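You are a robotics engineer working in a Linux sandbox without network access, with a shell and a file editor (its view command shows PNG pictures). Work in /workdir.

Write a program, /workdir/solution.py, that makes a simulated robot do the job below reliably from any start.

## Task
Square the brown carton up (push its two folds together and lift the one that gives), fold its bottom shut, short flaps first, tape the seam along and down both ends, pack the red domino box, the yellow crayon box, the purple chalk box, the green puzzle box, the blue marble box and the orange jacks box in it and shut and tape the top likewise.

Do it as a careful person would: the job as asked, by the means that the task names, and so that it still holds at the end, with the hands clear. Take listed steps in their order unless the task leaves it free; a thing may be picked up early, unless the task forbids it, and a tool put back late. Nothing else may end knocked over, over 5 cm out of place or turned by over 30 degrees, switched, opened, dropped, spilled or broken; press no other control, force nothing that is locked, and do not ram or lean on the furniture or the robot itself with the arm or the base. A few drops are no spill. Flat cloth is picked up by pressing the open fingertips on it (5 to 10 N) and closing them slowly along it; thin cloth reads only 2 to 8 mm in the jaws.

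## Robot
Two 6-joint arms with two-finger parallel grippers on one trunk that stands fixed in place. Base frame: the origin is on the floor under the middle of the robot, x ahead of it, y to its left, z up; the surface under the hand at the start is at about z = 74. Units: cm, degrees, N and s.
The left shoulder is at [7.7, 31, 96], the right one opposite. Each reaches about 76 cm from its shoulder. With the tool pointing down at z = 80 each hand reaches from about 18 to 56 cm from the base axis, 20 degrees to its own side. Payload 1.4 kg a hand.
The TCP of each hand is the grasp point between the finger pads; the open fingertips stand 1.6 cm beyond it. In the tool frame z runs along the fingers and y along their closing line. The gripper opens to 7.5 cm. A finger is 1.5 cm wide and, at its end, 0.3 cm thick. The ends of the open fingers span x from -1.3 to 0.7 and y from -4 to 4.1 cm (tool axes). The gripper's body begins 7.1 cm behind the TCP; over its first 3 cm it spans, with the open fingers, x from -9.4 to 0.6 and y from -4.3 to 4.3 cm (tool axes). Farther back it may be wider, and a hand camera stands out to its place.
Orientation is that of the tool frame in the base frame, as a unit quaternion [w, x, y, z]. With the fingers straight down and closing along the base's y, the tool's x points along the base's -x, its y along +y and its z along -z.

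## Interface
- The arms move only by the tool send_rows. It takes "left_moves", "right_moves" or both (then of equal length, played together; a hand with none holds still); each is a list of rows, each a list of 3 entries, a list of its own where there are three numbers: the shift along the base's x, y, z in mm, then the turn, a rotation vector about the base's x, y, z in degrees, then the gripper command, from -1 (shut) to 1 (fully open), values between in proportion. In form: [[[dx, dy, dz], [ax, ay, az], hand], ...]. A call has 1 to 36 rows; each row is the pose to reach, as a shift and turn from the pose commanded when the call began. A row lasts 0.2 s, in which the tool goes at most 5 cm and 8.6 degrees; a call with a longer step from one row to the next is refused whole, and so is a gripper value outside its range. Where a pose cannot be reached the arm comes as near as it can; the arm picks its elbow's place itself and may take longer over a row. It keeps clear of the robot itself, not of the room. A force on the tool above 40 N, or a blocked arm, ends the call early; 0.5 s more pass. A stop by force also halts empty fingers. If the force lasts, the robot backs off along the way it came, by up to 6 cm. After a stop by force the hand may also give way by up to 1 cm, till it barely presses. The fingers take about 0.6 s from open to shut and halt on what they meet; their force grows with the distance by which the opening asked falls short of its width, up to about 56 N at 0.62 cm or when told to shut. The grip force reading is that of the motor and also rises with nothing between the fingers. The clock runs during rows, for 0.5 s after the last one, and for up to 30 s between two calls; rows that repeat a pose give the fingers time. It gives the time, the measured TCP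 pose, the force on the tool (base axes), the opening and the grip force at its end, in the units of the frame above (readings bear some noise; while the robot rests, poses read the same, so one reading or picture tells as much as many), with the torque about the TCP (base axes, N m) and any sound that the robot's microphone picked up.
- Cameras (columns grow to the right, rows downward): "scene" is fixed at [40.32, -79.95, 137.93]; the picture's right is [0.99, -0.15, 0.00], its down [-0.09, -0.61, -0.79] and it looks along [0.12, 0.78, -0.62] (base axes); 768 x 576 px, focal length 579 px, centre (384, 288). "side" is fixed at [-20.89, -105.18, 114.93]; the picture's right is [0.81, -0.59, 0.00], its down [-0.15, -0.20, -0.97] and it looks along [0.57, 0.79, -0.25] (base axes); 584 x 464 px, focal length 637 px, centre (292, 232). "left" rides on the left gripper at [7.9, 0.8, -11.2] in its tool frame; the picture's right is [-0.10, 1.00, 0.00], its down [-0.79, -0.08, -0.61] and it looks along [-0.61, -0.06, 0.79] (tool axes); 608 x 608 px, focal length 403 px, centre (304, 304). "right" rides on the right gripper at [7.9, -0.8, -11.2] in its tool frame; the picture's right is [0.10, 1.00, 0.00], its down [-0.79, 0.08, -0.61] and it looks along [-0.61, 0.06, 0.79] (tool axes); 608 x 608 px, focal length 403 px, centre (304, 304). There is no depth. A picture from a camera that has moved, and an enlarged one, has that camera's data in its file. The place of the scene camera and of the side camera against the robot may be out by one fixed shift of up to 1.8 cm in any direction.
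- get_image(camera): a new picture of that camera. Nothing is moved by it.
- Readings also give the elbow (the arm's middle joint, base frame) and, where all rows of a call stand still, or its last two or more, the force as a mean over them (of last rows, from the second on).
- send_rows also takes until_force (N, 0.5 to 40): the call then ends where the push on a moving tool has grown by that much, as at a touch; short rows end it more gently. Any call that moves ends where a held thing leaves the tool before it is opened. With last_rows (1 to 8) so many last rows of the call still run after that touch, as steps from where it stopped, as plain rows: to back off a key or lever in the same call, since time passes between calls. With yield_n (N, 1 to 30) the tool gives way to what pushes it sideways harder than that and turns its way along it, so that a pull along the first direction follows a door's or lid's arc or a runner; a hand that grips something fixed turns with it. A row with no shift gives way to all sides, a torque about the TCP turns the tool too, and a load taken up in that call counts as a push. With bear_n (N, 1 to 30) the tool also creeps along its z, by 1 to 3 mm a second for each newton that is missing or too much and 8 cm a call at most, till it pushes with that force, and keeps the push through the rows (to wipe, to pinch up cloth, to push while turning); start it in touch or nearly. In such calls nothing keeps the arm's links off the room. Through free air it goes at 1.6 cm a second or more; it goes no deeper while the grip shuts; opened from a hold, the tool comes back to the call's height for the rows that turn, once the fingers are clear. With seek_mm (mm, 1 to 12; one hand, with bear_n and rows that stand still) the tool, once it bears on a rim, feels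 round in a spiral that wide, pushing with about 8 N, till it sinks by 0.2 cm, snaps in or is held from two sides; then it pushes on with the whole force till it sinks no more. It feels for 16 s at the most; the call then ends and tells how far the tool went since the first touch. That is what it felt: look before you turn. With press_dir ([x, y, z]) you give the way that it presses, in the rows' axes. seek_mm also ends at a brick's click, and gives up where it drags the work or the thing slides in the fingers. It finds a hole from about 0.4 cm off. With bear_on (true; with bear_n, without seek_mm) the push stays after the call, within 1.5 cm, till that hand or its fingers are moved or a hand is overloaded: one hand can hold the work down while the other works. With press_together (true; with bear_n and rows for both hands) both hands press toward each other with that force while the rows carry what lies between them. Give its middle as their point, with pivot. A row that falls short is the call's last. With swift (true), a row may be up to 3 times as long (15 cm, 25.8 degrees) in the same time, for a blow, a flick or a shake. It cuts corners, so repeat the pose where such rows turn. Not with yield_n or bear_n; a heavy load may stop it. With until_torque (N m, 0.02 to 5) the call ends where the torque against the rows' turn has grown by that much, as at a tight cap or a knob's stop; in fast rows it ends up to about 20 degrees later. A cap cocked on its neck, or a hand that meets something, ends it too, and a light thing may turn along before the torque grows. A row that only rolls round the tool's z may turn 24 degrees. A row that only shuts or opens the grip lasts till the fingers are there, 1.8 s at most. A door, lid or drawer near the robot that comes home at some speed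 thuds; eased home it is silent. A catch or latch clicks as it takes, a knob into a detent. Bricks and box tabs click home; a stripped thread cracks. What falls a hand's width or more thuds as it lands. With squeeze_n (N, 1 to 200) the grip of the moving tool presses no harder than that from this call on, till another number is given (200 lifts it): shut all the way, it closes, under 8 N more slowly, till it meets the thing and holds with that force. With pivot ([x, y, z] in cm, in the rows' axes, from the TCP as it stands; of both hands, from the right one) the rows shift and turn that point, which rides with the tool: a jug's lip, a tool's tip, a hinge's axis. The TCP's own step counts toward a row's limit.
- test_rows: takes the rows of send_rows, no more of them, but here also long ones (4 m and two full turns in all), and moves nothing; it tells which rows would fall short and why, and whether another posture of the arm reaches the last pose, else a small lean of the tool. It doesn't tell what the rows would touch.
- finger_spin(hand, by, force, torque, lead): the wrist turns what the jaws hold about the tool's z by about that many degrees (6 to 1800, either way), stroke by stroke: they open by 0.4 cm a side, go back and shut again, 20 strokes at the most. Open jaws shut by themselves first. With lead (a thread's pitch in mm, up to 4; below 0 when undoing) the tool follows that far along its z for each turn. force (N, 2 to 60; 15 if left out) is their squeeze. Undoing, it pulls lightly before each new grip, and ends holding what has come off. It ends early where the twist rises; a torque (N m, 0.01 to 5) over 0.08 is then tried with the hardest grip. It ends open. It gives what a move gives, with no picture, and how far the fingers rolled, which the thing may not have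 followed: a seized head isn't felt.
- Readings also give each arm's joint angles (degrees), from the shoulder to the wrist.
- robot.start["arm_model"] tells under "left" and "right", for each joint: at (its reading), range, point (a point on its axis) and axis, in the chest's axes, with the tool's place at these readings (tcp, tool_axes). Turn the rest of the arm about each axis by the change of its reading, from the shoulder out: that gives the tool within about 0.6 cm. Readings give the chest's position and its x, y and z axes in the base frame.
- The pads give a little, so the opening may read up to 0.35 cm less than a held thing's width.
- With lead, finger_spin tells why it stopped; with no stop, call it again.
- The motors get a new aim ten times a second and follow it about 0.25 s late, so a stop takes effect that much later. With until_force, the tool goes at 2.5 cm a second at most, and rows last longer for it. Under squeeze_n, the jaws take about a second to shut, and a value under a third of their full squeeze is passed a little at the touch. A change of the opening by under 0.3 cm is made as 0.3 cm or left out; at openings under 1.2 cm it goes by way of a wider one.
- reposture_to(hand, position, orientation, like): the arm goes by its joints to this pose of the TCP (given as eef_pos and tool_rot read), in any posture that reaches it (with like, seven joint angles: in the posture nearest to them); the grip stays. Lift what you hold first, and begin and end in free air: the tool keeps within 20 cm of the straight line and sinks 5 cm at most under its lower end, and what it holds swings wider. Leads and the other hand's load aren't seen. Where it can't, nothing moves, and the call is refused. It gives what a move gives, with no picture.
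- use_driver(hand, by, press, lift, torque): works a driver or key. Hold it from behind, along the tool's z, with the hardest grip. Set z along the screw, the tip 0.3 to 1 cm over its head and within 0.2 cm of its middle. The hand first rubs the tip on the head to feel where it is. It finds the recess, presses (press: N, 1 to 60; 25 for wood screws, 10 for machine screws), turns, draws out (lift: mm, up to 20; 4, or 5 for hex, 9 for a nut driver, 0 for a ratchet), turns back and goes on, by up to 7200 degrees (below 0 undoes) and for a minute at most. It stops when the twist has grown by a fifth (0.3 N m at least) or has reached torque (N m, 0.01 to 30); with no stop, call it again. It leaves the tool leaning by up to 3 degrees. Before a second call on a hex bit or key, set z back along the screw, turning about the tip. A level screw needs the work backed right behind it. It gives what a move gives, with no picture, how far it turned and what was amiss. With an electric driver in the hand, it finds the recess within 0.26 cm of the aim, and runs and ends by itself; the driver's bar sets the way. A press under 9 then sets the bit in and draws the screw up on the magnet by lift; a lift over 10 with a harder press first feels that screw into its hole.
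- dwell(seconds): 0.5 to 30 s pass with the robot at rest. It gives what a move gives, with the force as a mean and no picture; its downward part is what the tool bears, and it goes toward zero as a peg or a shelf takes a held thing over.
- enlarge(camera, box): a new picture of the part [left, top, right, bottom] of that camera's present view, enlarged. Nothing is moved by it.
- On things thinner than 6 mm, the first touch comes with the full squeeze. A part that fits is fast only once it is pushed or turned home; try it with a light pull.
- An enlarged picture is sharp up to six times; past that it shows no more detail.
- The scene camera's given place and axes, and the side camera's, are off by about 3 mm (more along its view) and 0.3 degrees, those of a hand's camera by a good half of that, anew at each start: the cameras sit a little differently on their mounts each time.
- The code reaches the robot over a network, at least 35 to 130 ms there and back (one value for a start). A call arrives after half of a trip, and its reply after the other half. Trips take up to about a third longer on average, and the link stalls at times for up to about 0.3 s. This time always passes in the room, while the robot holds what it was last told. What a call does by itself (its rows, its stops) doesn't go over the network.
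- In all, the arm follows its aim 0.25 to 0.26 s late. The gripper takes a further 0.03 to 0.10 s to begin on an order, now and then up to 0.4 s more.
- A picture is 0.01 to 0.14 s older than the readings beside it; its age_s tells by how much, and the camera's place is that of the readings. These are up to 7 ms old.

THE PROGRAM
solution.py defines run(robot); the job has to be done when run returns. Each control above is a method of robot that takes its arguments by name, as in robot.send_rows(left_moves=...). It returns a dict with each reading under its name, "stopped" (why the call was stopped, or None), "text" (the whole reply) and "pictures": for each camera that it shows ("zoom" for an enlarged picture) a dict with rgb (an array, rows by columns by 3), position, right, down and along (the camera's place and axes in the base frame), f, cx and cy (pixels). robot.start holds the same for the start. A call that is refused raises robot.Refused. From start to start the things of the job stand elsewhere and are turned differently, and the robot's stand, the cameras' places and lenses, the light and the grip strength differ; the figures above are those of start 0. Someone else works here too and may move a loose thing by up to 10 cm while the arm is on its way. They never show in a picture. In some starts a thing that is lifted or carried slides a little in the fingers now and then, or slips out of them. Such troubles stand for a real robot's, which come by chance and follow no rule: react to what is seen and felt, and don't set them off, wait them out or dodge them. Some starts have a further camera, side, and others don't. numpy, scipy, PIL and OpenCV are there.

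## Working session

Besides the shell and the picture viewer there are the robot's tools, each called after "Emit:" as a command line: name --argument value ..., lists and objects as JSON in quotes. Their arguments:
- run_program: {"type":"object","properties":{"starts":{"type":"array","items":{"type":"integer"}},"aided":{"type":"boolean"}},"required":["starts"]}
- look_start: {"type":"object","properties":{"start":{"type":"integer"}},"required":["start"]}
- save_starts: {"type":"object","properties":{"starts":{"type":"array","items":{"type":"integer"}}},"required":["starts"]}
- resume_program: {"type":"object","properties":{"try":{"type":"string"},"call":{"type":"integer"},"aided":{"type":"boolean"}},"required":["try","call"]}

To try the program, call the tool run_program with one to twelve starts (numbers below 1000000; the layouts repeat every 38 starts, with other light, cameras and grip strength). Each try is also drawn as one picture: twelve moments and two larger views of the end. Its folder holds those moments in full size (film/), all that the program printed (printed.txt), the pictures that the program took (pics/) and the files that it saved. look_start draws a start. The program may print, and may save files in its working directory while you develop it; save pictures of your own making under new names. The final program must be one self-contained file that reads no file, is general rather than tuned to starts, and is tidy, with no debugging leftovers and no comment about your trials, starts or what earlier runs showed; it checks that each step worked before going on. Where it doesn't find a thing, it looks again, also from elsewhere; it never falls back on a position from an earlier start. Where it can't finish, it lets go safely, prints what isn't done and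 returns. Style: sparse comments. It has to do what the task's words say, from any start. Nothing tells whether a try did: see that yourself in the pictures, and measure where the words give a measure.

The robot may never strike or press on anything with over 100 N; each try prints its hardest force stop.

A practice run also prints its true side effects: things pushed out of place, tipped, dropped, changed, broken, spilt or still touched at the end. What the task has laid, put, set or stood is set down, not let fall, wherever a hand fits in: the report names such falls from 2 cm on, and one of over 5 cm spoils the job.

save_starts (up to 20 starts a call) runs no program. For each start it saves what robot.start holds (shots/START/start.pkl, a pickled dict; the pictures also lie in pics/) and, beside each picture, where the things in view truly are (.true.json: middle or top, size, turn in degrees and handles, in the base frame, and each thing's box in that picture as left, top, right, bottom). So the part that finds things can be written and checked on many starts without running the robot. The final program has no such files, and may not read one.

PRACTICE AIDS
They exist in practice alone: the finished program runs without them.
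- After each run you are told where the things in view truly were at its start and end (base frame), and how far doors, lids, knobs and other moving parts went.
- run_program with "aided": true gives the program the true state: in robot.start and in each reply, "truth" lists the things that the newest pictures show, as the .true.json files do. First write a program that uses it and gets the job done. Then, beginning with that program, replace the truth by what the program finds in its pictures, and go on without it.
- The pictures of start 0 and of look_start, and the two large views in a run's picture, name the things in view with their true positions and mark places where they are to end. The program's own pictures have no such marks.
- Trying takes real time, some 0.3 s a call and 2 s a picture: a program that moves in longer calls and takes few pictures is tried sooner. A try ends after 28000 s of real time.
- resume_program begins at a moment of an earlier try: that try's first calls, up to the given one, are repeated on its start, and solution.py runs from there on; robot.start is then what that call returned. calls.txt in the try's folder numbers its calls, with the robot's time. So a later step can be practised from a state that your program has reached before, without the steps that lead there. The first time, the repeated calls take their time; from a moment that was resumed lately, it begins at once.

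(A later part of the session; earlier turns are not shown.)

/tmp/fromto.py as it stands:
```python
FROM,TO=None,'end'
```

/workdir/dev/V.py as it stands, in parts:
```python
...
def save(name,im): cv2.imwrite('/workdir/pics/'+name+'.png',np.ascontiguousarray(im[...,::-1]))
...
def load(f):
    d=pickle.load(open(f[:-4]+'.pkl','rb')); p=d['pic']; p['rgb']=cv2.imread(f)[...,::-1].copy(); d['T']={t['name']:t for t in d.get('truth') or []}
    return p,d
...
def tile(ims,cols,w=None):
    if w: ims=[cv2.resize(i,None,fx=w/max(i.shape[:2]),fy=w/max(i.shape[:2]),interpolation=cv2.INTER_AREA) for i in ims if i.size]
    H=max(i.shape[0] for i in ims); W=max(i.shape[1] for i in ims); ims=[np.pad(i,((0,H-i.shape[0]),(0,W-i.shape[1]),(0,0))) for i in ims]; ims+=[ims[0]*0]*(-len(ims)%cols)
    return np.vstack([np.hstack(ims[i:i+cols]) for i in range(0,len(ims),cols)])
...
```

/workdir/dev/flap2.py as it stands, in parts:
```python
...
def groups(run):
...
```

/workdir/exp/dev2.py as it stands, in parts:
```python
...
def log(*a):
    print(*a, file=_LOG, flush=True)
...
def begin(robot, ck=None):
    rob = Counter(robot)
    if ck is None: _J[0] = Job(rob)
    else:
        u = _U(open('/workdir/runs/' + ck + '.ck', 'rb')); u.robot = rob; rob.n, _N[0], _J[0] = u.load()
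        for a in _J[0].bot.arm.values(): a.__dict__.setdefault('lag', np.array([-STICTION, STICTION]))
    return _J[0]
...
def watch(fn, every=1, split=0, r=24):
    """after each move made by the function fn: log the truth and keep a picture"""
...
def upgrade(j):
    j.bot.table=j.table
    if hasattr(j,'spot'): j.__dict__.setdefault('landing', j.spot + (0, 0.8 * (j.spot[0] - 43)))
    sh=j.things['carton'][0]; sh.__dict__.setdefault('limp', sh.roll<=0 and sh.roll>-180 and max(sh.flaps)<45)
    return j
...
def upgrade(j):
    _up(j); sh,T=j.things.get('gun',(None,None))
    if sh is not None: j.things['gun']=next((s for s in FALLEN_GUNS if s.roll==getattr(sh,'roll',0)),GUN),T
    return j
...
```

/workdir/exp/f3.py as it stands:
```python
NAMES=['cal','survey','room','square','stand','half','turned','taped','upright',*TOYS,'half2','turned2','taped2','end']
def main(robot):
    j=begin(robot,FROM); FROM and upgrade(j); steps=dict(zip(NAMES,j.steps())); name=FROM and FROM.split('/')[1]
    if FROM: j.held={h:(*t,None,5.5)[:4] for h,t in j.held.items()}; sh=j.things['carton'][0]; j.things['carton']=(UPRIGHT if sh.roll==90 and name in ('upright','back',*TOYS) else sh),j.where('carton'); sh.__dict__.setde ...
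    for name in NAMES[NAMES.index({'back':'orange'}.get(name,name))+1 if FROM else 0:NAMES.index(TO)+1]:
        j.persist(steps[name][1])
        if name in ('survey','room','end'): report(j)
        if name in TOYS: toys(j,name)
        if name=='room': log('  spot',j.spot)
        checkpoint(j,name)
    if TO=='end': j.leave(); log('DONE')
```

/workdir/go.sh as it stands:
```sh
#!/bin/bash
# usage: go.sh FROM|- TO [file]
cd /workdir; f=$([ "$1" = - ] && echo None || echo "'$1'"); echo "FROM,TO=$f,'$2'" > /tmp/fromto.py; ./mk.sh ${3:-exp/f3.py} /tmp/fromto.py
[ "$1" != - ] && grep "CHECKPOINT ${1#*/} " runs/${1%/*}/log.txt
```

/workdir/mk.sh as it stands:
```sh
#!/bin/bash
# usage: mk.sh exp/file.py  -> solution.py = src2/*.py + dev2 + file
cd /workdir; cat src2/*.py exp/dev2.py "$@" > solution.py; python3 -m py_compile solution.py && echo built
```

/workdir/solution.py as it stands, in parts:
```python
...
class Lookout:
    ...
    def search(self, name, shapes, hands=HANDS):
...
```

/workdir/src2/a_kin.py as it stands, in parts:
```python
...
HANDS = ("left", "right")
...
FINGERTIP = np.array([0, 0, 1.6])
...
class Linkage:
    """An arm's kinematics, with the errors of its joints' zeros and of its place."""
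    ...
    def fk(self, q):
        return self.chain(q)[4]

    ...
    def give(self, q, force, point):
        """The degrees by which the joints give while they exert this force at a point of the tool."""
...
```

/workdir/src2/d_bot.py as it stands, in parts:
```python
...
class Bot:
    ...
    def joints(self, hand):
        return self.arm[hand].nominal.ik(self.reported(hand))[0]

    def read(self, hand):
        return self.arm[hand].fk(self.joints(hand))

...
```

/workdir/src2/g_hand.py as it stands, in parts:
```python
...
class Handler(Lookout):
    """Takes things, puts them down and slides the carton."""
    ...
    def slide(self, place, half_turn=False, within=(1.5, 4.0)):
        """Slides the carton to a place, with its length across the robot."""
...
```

```bash
cd /workdir && awk '/CHECKPOINT green /{f=1} /CHECKPOINT blue /{f=0} f' runs/126_start52/log.txt | grep -v "^  see " | cut -c1-175 | head -30; grep -h "more" runs/126_start5[1235]/log.txt | cut -c1-100
```

```text
CHECKPOINT green call 907 t 1423.0 real 1457
  !! STOP pack:2582>take:1355 stopped in row 5 (right hand): the held thing left the tool; the commanded pose is now the measured one
  !! FAIL pack:2582>take:1355 stopped in row 5 (right hand): the held thing left the tool; the commanded pose is now the measured 
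  found blue  (36.7,-2.7,64) ([39.0, -2.7, 75.8], -150.0, 0)
  found blue  (36.7,-2.7,64) ([39.0, -2.7, 75.8], -150.0, 0)
  found blue  (36.8,-2.6,64) ([39.0, -2.7, 75.8], -150.0, 0)
  found blue  (36.7,-2.7,64) ([39.0, -2.7, 75.8], -150.0, 0)
  found blue  (36.7,-2.7,64) ([39.0, -2.7, 75.8], -150.0, 0)
  found blue  (36.7,-2.7,64) ([39.0, -2.7, 75.8], -150.0, 0)
  !! FAIL take:1327>plan:2570 the blue box has moved
  found blue  (36.8,-2.6,64) ([39.0, -2.7, 75.8], -150.0, 0)
  found blue  (36.8,-2.6,64) ([39.0, -2.7, 75.8], -150.0, 0)
  found blue  (36.8,-2.7,64) ([39.0, -2.7, 75.8], -150.0, 0)
  found blue  (36.8,-2.6,64) ([39.0, -2.7, 75.8], -150.0, 0)
  found blue  (36.8,-2.5,64) ([39.0, -2.7, 75.8], -150.0, 0)
  !! FAIL take:1327>plan:2570 the blue box has moved
  found blue  (36.8,-2.6,64) ([39.0, -2.7, 75.8], -150.0, 0)
  found blue  (36.8,-2.7,64) ([39.0, -2.7, 75.8], -150.0, 0)
  found blue  (36.8,-2.6,64) ([39.0, -2.7, 75.8], -150.0, 0)
  found blue  (36.7,-2.7,64) ([39.0, -2.7, 75.8], -150.0, 0)
  found blue  (36.7,-2.7,64) ([39.0, -2.7, 75.8], -150.0, 0)
  !! FAIL take:1327>plan:2570 the blue box has moved
  found blue  (36.8,-2.6,64) ([39.0, -2.7, 75.8], -150.0, 0)
  found blue  (36.8,-2.6,64) ([39.0, -2.7, 75.8], -150.0, 0)
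  found blue  (36.8,-2.6,64) ([39.0, -2.7, 75.8], -150.0, 0)
  found blue  (36.8,-2.6,64) ([39.0, -2.7, 75.8], -150.0, 0)
  found blue  (36.8,-2.6,64) ([39.0, -2.7, 75.8], -150.0, 0)
  !! FAIL take:1327>plan:2570 the blue box has moved
  found blue  (36.8,-2.5,64) ([39.0, -2.7, 75.8], -150.0, 0)
  found blue  (36.8,-2.7,64) ([39.0, -2.7, 75.8], -150.0, 0)
  more ['red', 'orange'] {'r': 14.1, 'o': 9.9}
  more ['yellow'] {'r': 2.3, 'y': 13.0, 'o': -2.5}
  more [] {'y': -1.7, 'p': 1.8, 'o': 2.5}
  more ['green'] {'r': 1.2, 'y': 1.4, 'g': 24.4, 'o': -6.7}
  more ['purple', 'blue'] {'y': -11.3, 'p': 3.2, 'g': -1.7, 'b': 19.6}
  more ['orange'] {'r': -12.4, 'p': -2.0, 'g': -6.8, 'o': 23.1}
  more ['red', 'orange'] {'r': 13.7, 'o': 10.2}
  more ['yellow'] {'y': 15.9}
  more [] {'p': 2.8}
  more ['green'] {'r': -3.4, 'y': 2.5, 'g': 23.1, 'o': -5.9}
  more ['red', 'purple', 'blue'] {'r': 3.5, 'y': -16.0, 'p': 4.3, 'g': -1.3, 'b': 18.6, 'o': 2.1}
  more ['orange'] {'r': -13.0, 'g': -8.1, 'o': 19.5}
  more ['red', 'orange'] {'r': 16.1, 'o': 9.2}
  more ['yellow'] {'y': 12.1, 'o': -1.2}
  more ['purple'] {'p': 4.7}
  more ['green'] {'r': 1.4, 'p': -1.5, 'g': 24.2, 'o': -4.9}
  more ['purple', 'blue'] {'r': -1.8, 'y': -11.6, 'p': 4.7, 'g': -2.0, 'b': 17.7}
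  more ['orange'] {'r': -13.0, 'g': -7.6, 'o': 22.4}
  more ['red', 'orange'] {'r': 15.1, 'o': 8.8}
  more ['red', 'yellow'] {'r': 3.3, 'y': 10.9, 'o': 2.1}
  more ['purple'] {'r': -1.8, 'p': 5.0, 'o': 1.7}
  more ['green'] {'g': 24.9, 'o': -4.0}
  more ['blue'] {'r': 1.3, 'y': -10.1, 'b': 15.6, 'o': -1.4}
  more ['orange'] {'r': -12.5, 'y': 1.3, 'g': -8.3, 'b': 1.8, 'o': 19.5}
```

```bash
cd /workdir && awk '$1>=395 && $1<=450' runs/126_start54/trace.txt | cut -c1-190 | grep -v "jaws\|travel"; ls runs/126_start54/s0[4-7]*scene.png | tr '\n' ' '
```

```text
398 slide:1656>clamp:1621 l [52.1 -4.2 85.9] e[0.2 0.1 0.5] r0 w0.0 r [ 37.3 -17.7  85.1] e[-0.3  0.  -0.4] r1 w0.0
399 clamp:1622>settle:838 l [52.  -4.3 85.6] e[0.  0.  0.2] r0 w0.0 r [ 37.8 -17.9  85.6] e[ 0.3 -0.1  0.1] r1 w0.0
400 clamp:1622>settle:838 r [ 37.9 -17.7  85.8] e[ 0.3 -0.   0.3] r1 w0.0
401 clamp:1622>settle:838 r [ 37.7 -17.8  85.7] e[ 0.2 -0.   0.2] r1 w0.0
402 slide:1656>clamp:1623 l [50.4 -5.6 85. ] e[-0.4 -0.3 -0.5] r1 w0.0 p[-4. -4. -0.] r [ 38.7 -16.7  85.6] e[ 0.1 -0.   0.1] r1 w0.0 p[ 4.  4. -0.]
403 slide:1656>clamp:1630 l [47.4 -4.2 85. ] e[-0.8  0.2 -1.3] r2 w0.0 p[-3. -5. -0.] r [ 41.2 -19.   86.3] e[ 0.7 -0.4  0. ] r2 w0.0 p[ 3.  5. -0.]
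404 slide:1656>clamp:1630 l [44.1 -4.2 85. ] e[-1.3 -0.1 -1.3] r3 w0.0 p[-1. -6. -0.] r [ 43.4 -20.1  86.6] e[ 0.8 -0.2  0.3] r2 w0.0 p[ 1.  6. -0.]
405 slide:1656>clamp:1630 l [41.5 -4.7 85.2] e[-0.9 -0.2 -1. ] r3 w0.0 p[ 1. -6. -0.] r [ 45.3 -20.3  86.3] e[0.3 0.  0. ] r1 w0.0 p[-1.  6. -0.]
406 slide:1656>clamp:1630 l [39.4 -5.9 85.6] e[-0.4 -0.2 -0.7] r2 w0.0 p[ 3. -5. -0.] r [ 47.2 -19.8  86.3] e[ 0.   0.1 -0. ] r0 w0.0 p[-3.  5. -0.]
407 slide:1656>clamp:1630 l [38.4 -6.6 85.6] e[-0.1 -0.1 -0.7] r1 w0.0 p[ 3. -5. -0.] r [ 48.1 -19.4  86.3] e[ 0.  -0.   0.1] r0 w0.0 p[-3.  5. -0.]
408 slide:1656>clamp:1630 l [38.  -6.9 85.7] e[ 0.1  0.1 -0.6] r0 w0.0 p[ 4. -4. -0.] r [ 48.4 -19.   86.3] e[-0.1 -0.1 -0. ] r1 w0.0 p[-4.  4. -0.]
409 slide:1656>clamp:1630 l [37.3 -7.6 85.8] e[ 0.1  0.1 -0.5] r0 w0.0 p[ 4. -4. -0.] r [ 48.9 -18.7  86.3] e[-0.1 -0.  -0. ] r0 w0.0 p[-4.  4. -0.]
410 slide:1656>clamp:1632 l [36.9 -7.1 85.4] e[-0.  -0.  -0.1] r1 w0.0 r [ 49.4 -19.1  85.6] e[ 0.1 -0.   0.1] r1 w0.0
411 slide:1656>clamp:1633 l [35.2 -5.5 90.1] e[-0.   0.  -0.4] r0 w0.0 r [ 50.8 -20.7  90. ] e[-0.1 -0.  -0.4] r0 w0.0
429 slide:1656>clamp:1621 l [54.1 -2.3 85.8] e[0.1 0.2 0.3] r0 w0.0 r [ 34.1 -20.7  85.4] e[-0.1  0.1 -0.1] r1 w0.0
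430 clamp:1622>settle:838 l [54.  -2.6 85.7] e[-0.  -0.1  0.2] r0 w0.0
431 slide:1656>clamp:1623 l [52.5 -3.9 84.7] e[-0.4 -0.4 -0.8] r1 w0.0 p[-5. -5. -0.] r [ 35.1 -19.7  85.7] e[-0.2  0.1  0.2] r1 w0.0 p[ 5.  5. -0.]
432 slide:1656>clamp:1630 l [49.9 -2.1 85.2] e[ 0.1  0.  -1.1] r2 w0.0 p[-4. -6. -0.] r [ 37.6 -22.1  86.2] e[-0.  -0.  -0.1] r0 w0.0 p[ 4.  6. -0.]
433 slide:1656>clamp:1630 l [46.3 -1.2 85.2] e[-0.2  0.2 -1.1] r2 w0.0 p[-2. -7. -0.] r [ 40.3 -23.8  86.3] e[ 0. -0. -0.] r0 w0.0 p[ 2.  7. -0.]
434 slide:1656>clamp:1630 l [44.4 -1.2 85.4] e[-0.3  0.3 -0.9] r2 w0.0 p[-1. -7. -0.] r [ 41.6 -24.3  86.3] e[-0.  -0.1 -0. ] r0 w0.0 p[ 1.  7. -0.]
435 slide:1656>clamp:1630 l [43.9 -1.4 85.4] e[-0.1  0.3 -0.9] r1 w0.0 p[-0. -7. -0.] r [ 42.5 -24.6  86.2] e[-0.  -0.1 -0.1] r0 w0.0 p[ 0.  7. -0.]
436 slide:1656>clamp:1630 l [42.4 -2.7 85.7] e[-0.7 -0.8 -0.6] r1 w0.0 p[-0. -7. -0.] r [ 42.5 -23.9  86.6] e[-0.5  0.7  0.3] r2 w0.0 p[ 0.  7. -0.]
437 slide:1656>clamp:1632 l [43.  -1.2 85.6] e[ 0.  -0.2  0.1] r1 w0.0 r [ 42.9 -24.8  86.1] e[-0.1  0.4  0.6] r2 w0.0
438 slide:1656>clamp:1633 l [43.   1.1 90.1] e[ 0.  -0.2 -0.4] r1 w0.0 r [ 42.9 -27.1  90.7] e[-0.1  0.3  0.2] r2 w0.0
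runs/126_start54/s040_see_carton_scene.png runs/126_start54/s041_approach_scene.png runs/126_start54/s044_see_carton_scene.png runs/126_start54/s045_see_carton_scene.png runs/126_start54/s046_see_carton_scene.png runs/126_start54/s047_see_carton_scene.png runs/126_start54/s051_see_gun_held_scene.png runs/126_start54/s053_see_gun_held_scene.png runs/126_start54/s056_see_carton_scene.png runs/126_start54/s057_see_carton_scene.png runs/126_start54/s058_see_carton_scene.png runs/126_start54/s061_approach_scene.png runs/126_start54/s064_see_carton_scene.png runs/126_start54/s065_approach_scene.png runs/126_start54/s068_see_carton_scene.png runs/126_start54/s071_approach_scene.png runs/126_start54/s074_see_carton_scene.png runs/126_start54/s077_see_carton_scene.png runs/126_start54/s078_approach_scene.png 
```

```bash
cd /workdir && awk '$1>=451 && $1<=500' runs/126_start54/trace.txt | cut -c1-190 | grep -v "jaws\|travel"; python3 - <<'E'
exec(open('/workdir/dev/V.py').read())
fs=sorted(glob.glob('runs/126_start54/s0[78]*.png'))
print([f.split('/')[-1] for f in fs])
ims=[cv2.imread(f)[...,::-1] for f in fs if any(k in f for k in ('s071','s074','s075','s076','s078','s081'))]
save('a',tile(ims,3,520))
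E
```

```text
457 slide:1656>clamp:1621 l [51.5  1.4 85.9] e[0.2 0.1 0.4] r1 w0.0 r [ 50.6 -25.6  85.8] e[0.1 0.  0.3] r0 w0.0
458 clamp:1622>settle:838 l [51.2  1.2 85.5] e[-0.1 -0.1  0. ] r0 w0.0 r [ 50.5 -25.5  85.4] e[ 0.   0.1 -0.1] r0 w0.0
459 slide:1656>clamp:1623 l [51.  -0.5 85.8] e[-0.2 -0.3  0.3] r1 w0.0 p[-0. -7. -0.] r [ 50.4 -23.7  85.3] e[-0.1  0.4 -0.1] r2 w0.0 p[ 0.  7. -0.]
460 slide:1656>clamp:1630 l [46.5 -0.6 85. ] e[-0.6  0.5 -1.3] r2 w0.0 p[-0. -7. -0.] r [ 46.9 -23.9  86.1] e[ 0.1  0.3 -0.2] r2 w0.0 p[ 0.  7. -0.]
461 slide:1656>clamp:1630 l [44.7 -1.4 85.1] e[-0.6  0.4 -1.2] r2 w0.0 p[-0. -7. -0.] r [ 44.3 -24.7  85.7] e[-0.1  0.  -0.6] r1 w0.0 p[ 0.  7. -0.]
462 slide:1656>clamp:1630 l [42.4 -3.7 86.2] e[-1.2 -1.8 -0.1] r3 w0.0 p[-0. -7. -0.] r [ 42.6 -23.3  86.1] e[-0.5  1.4 -0.2] r3 w0.0 p[ 0.  7. -0.]
463 slide:1656>clamp:1632 l [42.4 -1.4 85. ] e[-0.6 -0.5 -0.4] r2 w0.0 r [ 42.7 -25.   85.3] e[-0.3  0.2 -0.2] r1 w0.0
464 slide:1656>clamp:1633 l [42.6  1.2 90. ] e[-0.4 -0.2 -0.5] r1 w0.0 r [ 42.8 -27.4  89.9] e[-0.2  0.1 -0.6] r1 w0.0
483 slide:1656>clamp:1621 l [52.2  1.2 85.9] e[ 0.2 -0.   0.4] r1 w0.0 r [ 50.7 -25.6  85.7] e[0.1 0.  0.2] r0 w0.0
484 clamp:1622>settle:838 l [52.1  1.2 85.7] e[0.1 0.  0.2] r0 w0.0 r [ 50.6 -25.8  85.5] e[ 0.  -0.1  0. ] r0 w0.0
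485 clamp:1622>settle:838 l [52.1  1.2 85.7] e[0.1 0.  0.2] r0 w0.0
486 slide:1656>clamp:1623 l [51.8 -0.5 85.9] e[-0.1 -0.2  0.4] r1 w0.0 p[-0. -7. -0.] r [ 50.5 -23.7  85.4] e[-0.2  0.5 -0.1] r2 w0.0 p[ 0.  7. -0.]
487 slide:1656>clamp:1630 l [47.  -0.6 85.2] e[-0.4  0.4 -1.1] r2 w0.0 p[-0. -7. -0.] r [ 46.9 -23.9  86.1] e[ 0.1  0.3 -0.1] r2 w0.0 p[ 0.  7. -0.]
488 slide:1656>clamp:1630 l [44.8 -1.3 85.4] e[-0.5  0.3 -0.9] r2 w0.0 p[-0. -7. -0.] r [ 44.4 -24.7  85.8] e[-0.1  0.1 -0.5] r1 w0.0 p[ 0.  7. -0.]
489 slide:1656>clamp:1630 l [42.5 -4.2 87.7] e[-0.9 -2.5  1.4] r6 w0.0 p[-0. -7. -0.] r [ 42.6 -23.   86.3] e[-0.5  1.7  0.1] r4 w0.0 p[ 0.  7. -0.]
490 slide:1656>clamp:1632 l [42.7 -1.4 85.7] e[-0.3 -0.5  0.2] r2 w0.0 r [ 42.8 -24.9  85.3] e[-0.2  0.3 -0.2] r1 w0.0
491 slide:1656>clamp:1633 l [42.9  1.4 90.2] e[-0.1 -0.1 -0.3] r1 w0.0 r [ 42.8 -27.4  90. ] e[-0.2  0.1 -0.5] r1 w0.0
['s070_see_carton_right.png', 's071_approach_scene.png', 's072_approach_left.png', 's073_approach_right.png', 's074_see_carton_scene.png', 's075_see_carton_left.png', 's076_see_carton_right.png', 's077_see_carton_scene.png', 's078_approach_scene.png', 's079_approach_left.png', 's080_approach_right.png', 's081_see_carton_scene.png', 's082_see_carton_left.png', 's083_see_carton_right.png', 's084_see_carton_scene.png', 's085_approach_scene.png', 's086_approach_left.png', 's087_approach_right.png', 's088_see_carton_scene.png', 's089_see_carton_left.png']
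```

View /workdir/pics/a.png

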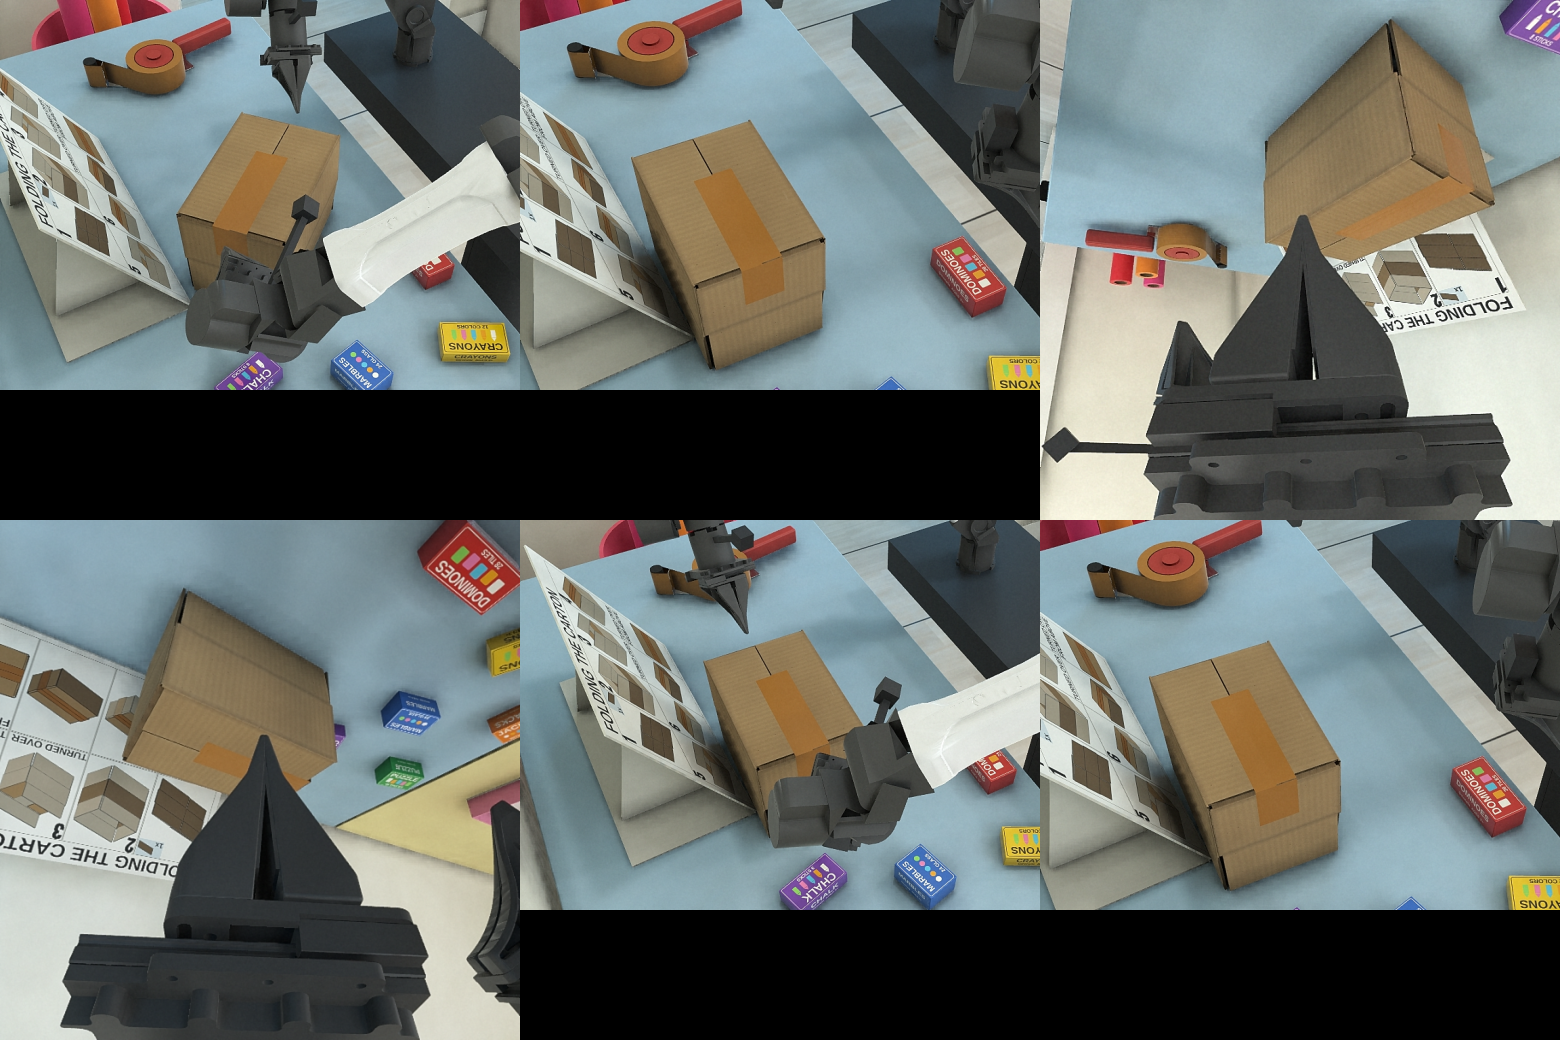

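```bash
cd /workdir && cat > dev/strokes.py <<'E'
import glob,re,sys,numpy as np
lo=int(sys.argv[1]) if len(sys.argv)>1 else 105
for d in sorted(glob.glob('/workdir/runs/[0-9]*_start*')):
    n=d.split('/')[-1]
    if int(n[:3])<lo: continue
    try: L=open(d+'/log.txt').read().splitlines()
    except: continue
    c='';out=[];tot=0
    for l in L:
        if l.startswith('CHECKPOINT'): c=l.split()[1]
        m=re.search(r'clamp:\d+ \(([-\d.]+),([-\d.]+),([-\d]+)\)->\(([-\d.]+),([-\d.]+),([-\d]+)\) r(-?\d+)',l)
        if m:
            a=list(map(float,m.groups())); tot+=1
            e=np.hypot(a[3]-a[0],a[4]-a[1])
            if e>3.5: out.append(f"{c}:r{a[6]:.0f} {a[3]-a[0]:.0f},{a[4]-a[1]:.0f} y{a[2]:.0f} {' '.join(re.findall(r'.tf=[1-3]?\d(?!\d)',l))}")
    if out: print(n,tot,len(out),'|'.join(out[:4]))
E
python3 dev/strokes.py 100; for d in runs/12[06]_*; do echo $d $(awk '/CHECKPOINT stand /{f=1} /CHECKPOINT turned /{f=0} f' $d/log.txt | grep -o "[bf]tf=[-0-9]*" | uniq | head -4 | tr '\n' ' '); done
```

```text
106_start13 9 1 half:r-90 5,4 y-44 
106_start26 12 1 half2:r90 4,3 y-44 
118_start2 5 1 orange:r90 -10,8 y-90 btf=4
120_start49 10 1 half:r-90 5,0 y90 
126_start51 8 1 half:r-90 4,4 y-44 
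126_start54 50 48 half:r-90 8,1 y90 btf=6|half:r-90 8,1 y90 btf=6|half:r-90 9,0 y90 btf=6|half:r-90 9,0 y90 btf=6
126_start56 22 14 half:r-90 9,-1 y90 btf=7|half:r-90 9,-1 y90 btf=7|half:r-90 10,-0 y90 btf=7|half:r-90 11,-0 y90 btf=7
runs/120_start40 btf=8
runs/120_start44
runs/120_start45
runs/120_start46 btf=6
runs/120_start47 btf=8
runs/120_start48
runs/120_start49 btf=6
runs/120_start50
runs/126_start51
runs/126_start52 btf=5
runs/126_start53 btf=8
runs/126_start54 btf=6
runs/126_start55
runs/126_start56 btf=7
runs/126_start57 btf=6
runs/126_start88 btf=7
```

```bash
cd /workdir && cat > exp/x2.py <<'E'
watch('clamp',r=26)
def main(robot):
    j=upgrade(begin(robot,FROM)); b=j.bot; k=[0]; old=Handler.clamp
    def clamp(self,*a):
        k[0]+=1
        if k[0]>5: raise KeyError
        return old(self,*a)
    Handler.clamp=clamp
    j.slide(j.spot,half_turn=True)
E
./go.sh 126_start54/half turned exp/x2.py
```

```text
built
CHECKPOINT half call 369 t 526.3 real 595
```

Emit:
resume_program --try "126_start54" --call 369 --aided true

```text
start 54: the program ran to its end; ended at 688 s after 122 calls; force stops 0; side effects: none; picture: runs/127_start54/film.png
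truly, at the start (base frame, cm): brown carton middle [27.4, -19.6, 74.2], turned -81.0 degrees; red domino box middle [30.2, 3.6, 75.7], turned 127.0 degrees; brown carton inside top [23.5, -20.2, 81.8], turned -81.0 degrees; yellow crayon box middle [26.0, 18.4, 75.1], turned -28.0 degrees; purple chalk box middle [56.8, 9.6, 75.3], turned 17.0 degrees; green puzzle box middle [56.1, 28.6, 75.8], turned 104.0 degrees; blue marble box middle [42.8, 15.6, 75.8], turned -76.0 degrees; orange jacks box middle [35.1, 32.0, 75.5], turned 172.0 degrees; brown carton left top flap middle [34.7, -14.9, 74.8], turned to 0.0 degrees (shut 90.0, open 0.0); brown carton front top flap middle [35.7, -18.3, 74.2], turned to 0.0 degrees (shut 90.0, open 0.0); brown carton left wall middle [26.8, -16.1, 74.8], turned to 2.0 degrees (shut 90.0, open 0.0); brown carton back top flap middle [38.0, -33.1, 75.1], turned to 0.0 degrees (shut 90.0, open 0.0); brown carton left bottom flap middle [18.9, -17.4, 74.8], turned to 0.0 degrees (shut 90.0, open 0.0); brown carton back wall middle [29.8, -34.4, 75.1], turned to 178.0 degrees (shut 90.0, open 0.0); brown carton front bottom flap middle [19.1, -20.9, 74.2], turned to 0.0 degrees (shut 90.0, open 0.0); brown carton right top flap middle [38.2, -36.6, 74.4], turned to -0.0 degrees (shut 90.0, open 0.0)
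truly, at the end (base frame, cm): brown carton middle [51.6, -12.2, 86.1], turned 92.0 degrees; red domino box middle [24.0, 2.2, 75.7], turned -90.0 degrees; brown carton inside top [43.9, -12.5, 90.1], turned 92.0 degrees; yellow crayon box middle [26.0, 18.4, 75.1], turned -28.0 degrees; purple chalk box middle [56.8, 9.6, 75.3], turned 17.0 degrees; green puzzle box middle [56.1, 28.6, 75.8], turned 104.0 degrees; blue marble box middle [42.8, 15.6, 75.8], turned -76.0 degrees; orange jacks box middle [35.1, 32.0, 75.5], turned 172.0 degrees; brown carton left bottom flap middle [44.2, -19.9, 90.3], turned to 89.9 degrees (shut 90.0, open 0.0); brown carton left wall middle [44.4, -23.7, 86.1], turned to 90.6 degrees (shut 90.0, open 0.0); brown carton back bottom flap middle [40.1, -12.8, 90.7], turned to 90.2 degrees (shut 90.0, open 0.0); brown carton back wall middle [36.2, -12.9, 86.1], turned to 89.4 degrees (shut 90.0, open 0.0); brown carton front bottom flap middle [47.8, -12.3, 90.7], turned to 90.2 degrees (shut 90.0, open 0.0); brown carton left top flap middle [44.4, -23.7, 78.1], turned to 0.0 degrees (shut 90.0, open 0.0); brown carton right wall middle [43.5, -1.4, 86.1], turned to 90.6 degrees (shut 90.0, open 0.0); brown carton right bottom flap middle [43.7, -5.2, 90.3], turned to 89.9 degrees (shut 90.0, open 0.0)
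truly, parts that move: brown carton left top flap turns from 90 (shut) to 0 (open) degrees: 0 at the start, 0 to 0 on the way, 0 at the end; brown carton front top flap turns from 90 (shut) to 0 (open) degrees: 0 at the start, -0.5 to 0 on the way, -0.1 at the end; brown carton left wall turns from 90 (shut) to 0 (open) degrees: 2 at the start, 2 to 135 on the way, 90.6 at the end; brown carton back top flap turns from 90 (shut) to 0 (open) degrees: 0 at the start, 0 to 17 on the way, 6.4 at the end; brown carton left bottom flap turns from 90 (shut) to 0 (open) degrees: 0 at the start, 0 to 126.6 on the way, 89.9 at the end; brown carton back wall turns from 90 (shut) to 0 (open) degrees: 178 at the start, 54.7 to 178 on the way, 89.4 at the end; brown carton front bottom flap turns from 90 (shut) to 0 (open) degrees: 0 at the start, -1.5 to 90.3 on the way, 90.2 at the end; brown carton right top flap turns from 90 (shut) to 0 (open) degrees: -0 at the start, -0.1 to -0 on the way, -0.1 at the end
```

```bash
cd /workdir && cut -c1-150 runs/127_start54/log.txt | sed 's/wall 90.6.*//' | awk '/TRUE/{printf "%s",$0; next}{print}' | sed 's/  */ /g' | cut -c1-200; python3 - <<'E'
exec(open('/workdir/dev/V.py').read())
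fs=sorted(glob.glob('runs/127_start54/s*_snap.png'))
print(len(fs))
ims=[cv2.imread(f)[...,::-1] for f in fs[-6:]]
save('a',tile(ims,3,480))
E
```

```text
 TRUE clamp1623 [35.9, -11.3, 86.1] yaw -91.0 tilt 90 l [43.1 -0.5 85.9] e[-0. -0.1 0.4] w0.0 | r [ 43.3 -23.3 85.7] e[-0.5 0.5 0.2] w0.0
 TRUE clamp1630 [37.2, -14.2, 86.1] yaw -68.0 tilt 90 l [38. -2. 85.7] e[-0.7 0.1 -0.6] w0.0 | r [ 47.8 -22.8 86.7] e[-0.1 0.4 0.4] w0.0
 TRUE clamp1630 [37.8, -15.6, 86.1] yaw -57.0 tilt 90 l [36.4 -3.5 85.8] e[-0.4 0.1 -0.5] w0.0 | r [ 49.8 -22.1 86.7] e[0.1 0.1 0.4] w0.0
 TRUE clamp1630 [38.2, -16.4, 86.1] yaw -52.0 tilt 90 l [35.7 -4.6 85.8] e[-0.4 0.1 -0.5] w0.0 | r [ 50.9 -21.7 86.8] e[ 0.3 -0.1 0.6] w0.0
 TRUE clamp1630 [38.4, -16.6, 86.1] yaw -48.0 tilt 90 l [35.1 -5. 85.8] e[-0.2 0.3 -0.5] w0.0 | r [ 51.3 -21.1 86.8] e[ 0.2 -0. 0.5] w0.0
 see clamp:2884>clamp:1634 (43.0,-13.0,-44)->(44.0,-11.7,-47) r-90 w90 n368 sh0.80 sc0.34 v1 | [38.4, -16.5, 86.1] yaw -48.0 tilt 90 
 TRUE clamp1623 [38.3, -16.7, 86.1] yaw -48.0 tilt 90 l [49.7 -6.1 84.7] e[-0.5 -0.2 -0.8] w0.0 | r [ 38. -17.2 85.7] e[0.1 0.1 0.2] w0.0
 TRUE clamp1630 [41.2, -18.4, 87.0] yaw -24.0 tilt 94 l [47. -4.5 84.6] e[-0.7 0.4 -1.7] w0.0 | r [ 40.8 -19.3 86.5] e[ 0.8 -0.3 0.2] w0.0
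 TRUE clamp1630 [43.6, -19.3, 87.0] yaw -1.0 tilt 94 l [43.5 -4.4 84.6] e[-1.5 -0. -1.7] w0.0 | r [ 43.2 -20.4 86.6] e[ 1. -0.2 0.4] w0.0
 TRUE clamp1630 [45.0, -19.3, 86.2] yaw 13.0 tilt 90 l [41. -4.9 84.8] e[-1.2 -0.1 -1.5] w0.0 | r [ 45.2 -20.4 86.3] e[0.6 0.2 0. ] w0.0
 TRUE clamp1630 [47.0, -18.8, 86.1] yaw 25.0 tilt 90 l [39.4 -5.9 85.5] e[-0.3 -0.1 -0.8] w0.0 | r [ 47. -19.9 86.2] e[ 0. 0.1 -0.1] w0.0
 TRUE clamp1630 [48.0, -18.2, 86.1] yaw 32.0 tilt 90 l [38.4 -6.5 85.5] e[-0. 0.1 -0.8] w0.0 | r [ 48. -19.3 86.2] e[ 0. 0. -0.1] w0.0
 TRUE clamp1630 [48.6, -17.9, 86.1] yaw 37.0 tilt 90 l [38.2 -6.9 85.5] e[ 0.4 0.4 -0.7] w0.0 | r [ 48.5 -19.1 86.2] e[-0. -0.1 -0.1] w0.0
 TRUE clamp1630 [49.4, -17.0, 86.1] yaw 43.0 tilt 90 l [37.2 -7.7 85.8] e[ 0.2 0.1 -0.4] w0.0 | r [ 48.9 -18.7 86.2] e[ 0. -0.1 -0. ] w0.0
 see clamp:2884>clamp:1634 (43.0,-13.0,46)->(44.0,-11.7,44) r-90 w90 n943 sh0.69 sc0.48 v3 | [49.2, -16.8, 86.1] yaw 44.0 tilt 90 
 TRUE clamp1623 [49.1, -16.9, 86.1] yaw 44.0 tilt 90 l [52.1 -3.6 84.8] e[-0.5 -0.3 -0.7] w0.0 | r [ 35.3 -19.9 85.6] e[-0.1 0. 0.1] w0.0
 TRUE clamp1630 [53.2, -15.6, 86.1] yaw 67.0 tilt 90 l [48. -1.4 85.1] e[-0. 0.3 -1.2] w0.0 | r [ 39.1 -23. 86.3] e[ 0.1 0. -0. ] w0.0
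 TRUE clamp1630 [55.1, -14.4, 86.1] yaw 78.0 tilt 90 l [45.7 -1.1 85.4] e[ 0.2 0.5 -0.9] w0.0 | r [ 41. -23.9 86.3] e[-0. -0. 0.] w0.0
 TRUE clamp1630 [56.5, -13.2, 86.1] yaw 87.0 tilt 90 l [43.7 -1.4 85.3] e[-0.1 0.6 -0.9] w0.0 | r [ 42.4 -24.6 86.4] e[ 0.2 -0.3 0.1] w0.0
 TRUE clamp1630 [57.0, -12.7, 86.1] yaw 89.0 tilt 90 l [43.1 -1.6 85.5] e[-0. 0.5 -0.8] w0.0 | r [ 42.9 -24.7 86.3] e[ 0.1 -0.3 -0. ] w0.0
 see clamp:2884>clamp:1634 (43.0,-13.0,90)->(49.3,-12.9,90) r-90 w90 n898 sh0.72 sc0.28 v3 | [57.0, -12.5, 86.1] yaw 90.0 tilt 90 
 TRUE clamp1623 [57.4, -12.2, 86.2] yaw 90.0 tilt 90 l [49.2 -1.5 85.9] e[-0.2 -0.3 0.4] w0.0 | r [ 49.4 -24.5 85.3] e[ 0. 0.4 -0.2] w0.0
 TRUE clamp1630 [54.8, -11.7, 86.1] yaw 93.0 tilt 90 l [45.9 -1.3 85.8] e[-0.3 0.2 -0.5] w0.0 | r [ 46.5 -24.4 86. ] e[ 0.3 0.1 -0.3] w0.0
 TRUE clamp1630 [53.2, -12.1, 86.1] yaw 91.0 tilt 90 l [44.5 -1.4 85.8] e[-0.1 0.4 -0.5] w0.0 | r [ 44.2 -24.6 86. ] e[ 0.3 0.1 -0.2] w0.0
 TRUE clamp1630 [51.6, -12.1, 86.1] yaw 92.0 tilt 90 l [42.8 -1.5 85.8] e[-0.3 0.4 -0.5] w0.0 | r [ 43.1 -24.7 86.1] e[ 0.4 0.1 -0.2] w0.0
 see clamp:2884>clamp:1634 (43.0,-13.0,90)->(43.9,-12.9,92) r-90 w90 n370 sh0.86 sc0.49 v1 | [51.6, -12.2, 86.1] yaw 92.0 tilt 90 
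22
```

View /workdir/pics/a.png

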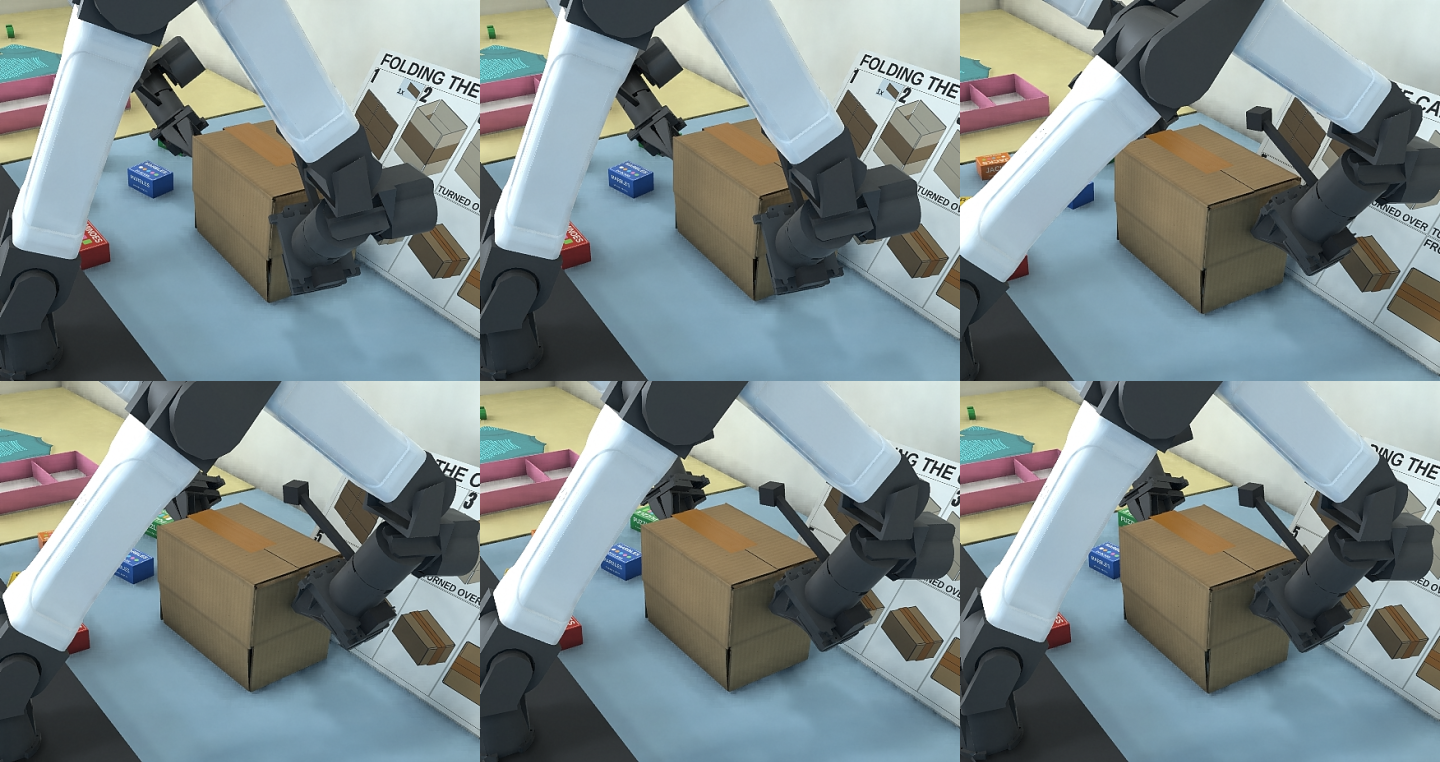

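```bash
cd /workdir && cat > dev/jl.py <<'E'
exec(open('/workdir/dev/V.py').read())
def show(run,calls,hands=HANDS):
    f=open(f'/workdir/runs/{run}/joints.pk','rb')
    while True:
        try: n,name,k,d=pickle.load(f)
        except EOFError: break
        if n in calls:
            for h in hands:
                c,q,way,trim,push,w,F,st=d[h]; A=Linkage(h); T=A.fk(q)
                print(n,h[0],'q',q.round(0),'c-q',(c-q).round(1),'give',A.give(q,push,FINGERTIP).round(1),'way',way.astype(int),'trim',trim.round(1),'F',np.array(F),'z',T[:3,2].round(1),'x',T[:3,0].round(1))
if __name__=='__main__': show(sys.argv[1],eval(sys.argv[2]),sys.argv[3:] or HANDS)
E
python3 dev/jl.py 126_start54 '[431,432,433,434,458,459,460,461,462]' | sed 's/  */ /g;s/\. / /g'; grep clamp runs/127_start54/trace.txt | tail -7 | cut -c1-60
```

```text
431 l q [17 62 69 19 35 89.] c-q [-1.4 2.3 -4.1 3.7 0.5 -1.8] give [ 2.8 0.3 0.6 2.5 -4.1 -0.7] way [ 1 -1 1 -1 1 1] trim [0.2 0 0 0 0.3 0 ] F [13.5 3 -1.3] z [ 0 -0.9 -0.5] x [-0.6 -0.4 0.7]
431 r q [-11 8 147 11 44 101.] c-q [-2.4 -0 1.4 2 1 -3.4] give [ 0.6 -0.3 -1 -3.8 -2.2 0.8] way [ 1 1 -1 -1 1 1] trim [0 0 0 0 0 0.] F [-10.4 -4.9 2.1] z [ 0.3 0.7 -0.7] x [0.2 0.7 0.7]
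432 l q [16 54 82 15 36 88.] c-q [ 3.7 6.2 -11.9 6.3 -4 0.2] give [ 2.7 0.1 0.3 1.3 -3.6 -0.4] way [-1 -1 1 -1 -1 -1] trim [0.2 0 0 0 0.3 0 ] F [ 9 5.6 -2.4] z [ 0 -0.9 -0.5] x [-0.6 -0.5 0.7]
432 r q [-15 12 139 19 44 96.] c-q [ 5.2 -3.7 6.2 -12.5 -0.9 6.9] give [ 1.1 -0.1 -0.5 -1.9 -3.3 0.4] way [-1 1 -1 1 -1 -1] trim [0 0 0 0 0 0.] F [-6.2 -2.9 1.6] z [ 0.3 0.7 -0.7] x [0.2 0.7 0.7]
433 l q [17 48 95 9 36 88.] c-q [ 2.5 4.6 -11 5.6 -5.1 -0.7] give [ 2.4 -0 -0 -0.1 -2.8 0.1] way [ 1 -1 1 -1 -1 1] trim [0.2 0 0 0 0.3 0 ] F [ 7.5 6.5 -2.7] z [ 0 -0.9 -0.5] x [-0.6 -0.4 0.7]
433 r q [-17 17 131 23 44 93.] c-q [ 2.7 -4.8 6.5 -5.3 -4.4 2.5] give [ 1.5 0 0 0.1 -3.8 -0.1] way [-1 1 -1 1 -1 -1] trim [0 0 0 0 0 0.] F [-4.9 -4 0.7] z [ 0.3 0.7 -0.7] x [0.2 0.7 0.7]
434 l q [ 17 45 101 5 36 89.] c-q [ 2.4 1.3 -5.1 1.9 -4 -0.1] give [ 2.1 -0.1 -0.2 -0.8 -2.3 0.3] way [ 1 -1 1 -1 1 1] trim [0.2 0 0 0 0.3 0 ] F [ 6.5 8.4 -2 ] z [ 0 -0.9 -0.5] x [-0.6 -0.4 0.7]
434 r q [-17 20 127 24 44 93.] c-q [ 1.4 -1.4 2.7 -0.2 -5.1 -0.5] give [ 1.7 0.1 0.3 1.1 -3.9 -0.3] way [-1 1 -1 1 -1 -1] trim [0 0 0 0 0 0.] F [-4.7 -4.7 0.2] z [ 0.3 0.7 -0.7] x [0.2 0.7 0.7]
458 l q [14 62 55 55 45 75.] c-q [ 0.2 1.3 0.1 -0.6 0.7 0.5] give [0 0 0 0 0 0.] way [ 1 1 1 -1 1 1] trim [0.2 0 0.4 0 0.3 0 ] F [2.4 0.3 1.7] z [-0.1 -0.7 -0.7] x [-0.5 -0.6 0.6]
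458 r q [-11 47 75 62 59 75.] c-q [ 0.3 0.7 0.6 -0.4 -0.9 0.4] give [0 0 0 0 0 0.] way [ 1 1 1 -1 -1 1] trim [0 0.3 0.2 0 0 0 ] F [-0.3 -0.6 1.1] z [ 0 0.5 -0.9] x [-0.1 0.9 0.5]
459 l q [16 62 54 54 44 77.] c-q [-1.4 0.9 1.6 0.2 1.2 -1.5] give [ 2.3 -0.1 -0.3 -1.6 -3.5 0.7] way [ 1 1 -1 -1 1 1] trim [0.2 0 0.4 0 0.3 0 ] F [-9.4 8.2 0.9] z [-0.1 -0.7 -0.7] x [-0.5 -0.6 0.6]
459 r q [-9 47 77 60 57 77.] c-q [-1.5 1.1 -0.5 0.8 1 -1.6] give [ 2.2 0.1 0.2 1 -5.1 0.1] way [ 1 -1 1 -1 -1 1] trim [0 0.3 0.2 0 0 0 ] F [ 5 -9.3 -0.1] z [ 0 0.5 -0.8] x [-0.1 0.8 0.5]
460 l q [18 52 75 44 46 80.] c-q [ 0.8 11.7 -22.5 7.6 -3.5 -2.1] give [ 2 -0.2 -0.4 -2 -3.5 0.7] way [ 1 -1 1 -1 1 1] trim [0.2 0 0.4 0 0.3 0 ] F [ 7.4 7.1 -1.7] z [-0.1 -0.7 -0.7] x [-0.5 -0.6 0.7]
460 r q [-10 39 88 57 57 75.] c-q [ 3.6 6.3 -10.5 3.3 -4.6 2.5] give [ 2 0.1 0.2 1.3 -5 0.1] way [-1 -1 1 -1 -1 -1] trim [0 0.3 0.2 0 0 0 ] F [ 6.1 -9.3 -1.2] z [ 0 0.5 -0.8] x [-0.1 0.8 0.5]
461 l q [19 48 82 39 46 83.] c-q [ 1.2 1.6 -6.4 0.5 -2.8 -0.5] give [ 1.9 -0.2 -0.5 -2.2 -3.4 0.7] way [ 1 -1 1 -1 1 1] trim [0.2 0 0.4 0 0.3 0 ] F [ 7.4 7.8 -1.6] z [-0.1 -0.7 -0.7] x [-0.5 -0.6 0.7]
461 r q [-11 35 95 56 59 73.] c-q [ 3.2 2.6 -5.6 2.3 -6.2 1.7] give [ 1.9 0.1 0.3 1.5 -5.1 0.1] way [-1 -1 1 -1 1 -1] trim [0 0.3 0.2 0 0 0 ] F [ 4.8 -8.1 -0.9] z [ 0 0.5 -0.9] x [-0.1 0.9 0.5]
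462 l q [23 44 89 32 46 86.] c-q [-0.6 1.9 -5.7 1.6 -1.4 -0.6] give [ 1.8 -0.2 -0.6 -2.6 -3 0.7] way [ 1 -1 1 -1 1 1] trim [0.2 0 0.4 0 0.3 0 ] F [ 4.6 0 -1.6] z [-0.1 -0.7 -0.7] x [-0.5 -0.6 0.7]
462 r q [-10 32 100 55 57 73.] c-q [ 0.6 1 -3.2 1.8 -2.3 -0.1] give [ 1.8 0.1 0.3 1.4 -5 0.1] way [-1 -1 1 -1 1 -1] trim [0 0.3 0.2 0 0 0 ] F [ 3.5 -3.1 -1.5] z [ 0 0.6 -0.8] x [-0.1 0.8 0.5]
478 clamp:1622>settle:838 r [ 49.3 -26.3  85.4] e[-0.   0.1 
479 clamp:2884>clamp:1623 l [49.2 -1.5 85.9] e[-0.2 -0.3  0.
481 clamp:2884>clamp:1630 l [45.9 -1.3 85.8] e[-0.3  0.2 -0.
483 clamp:2884>clamp:1630 l [44.5 -1.4 85.8] e[-0.1  0.4 -0.
485 clamp:2884>clamp:1630 l [42.8 -1.5 85.8] e[-0.3  0.4 -0.
487 clamp:2884>clamp:1632 l [43.  -1.3 85.3] e[-0.  -0.2 -0.
488 clamp:2884>clamp:1633 l [42.9  1.3 90. ] e[-0.1  0.  -0.
```

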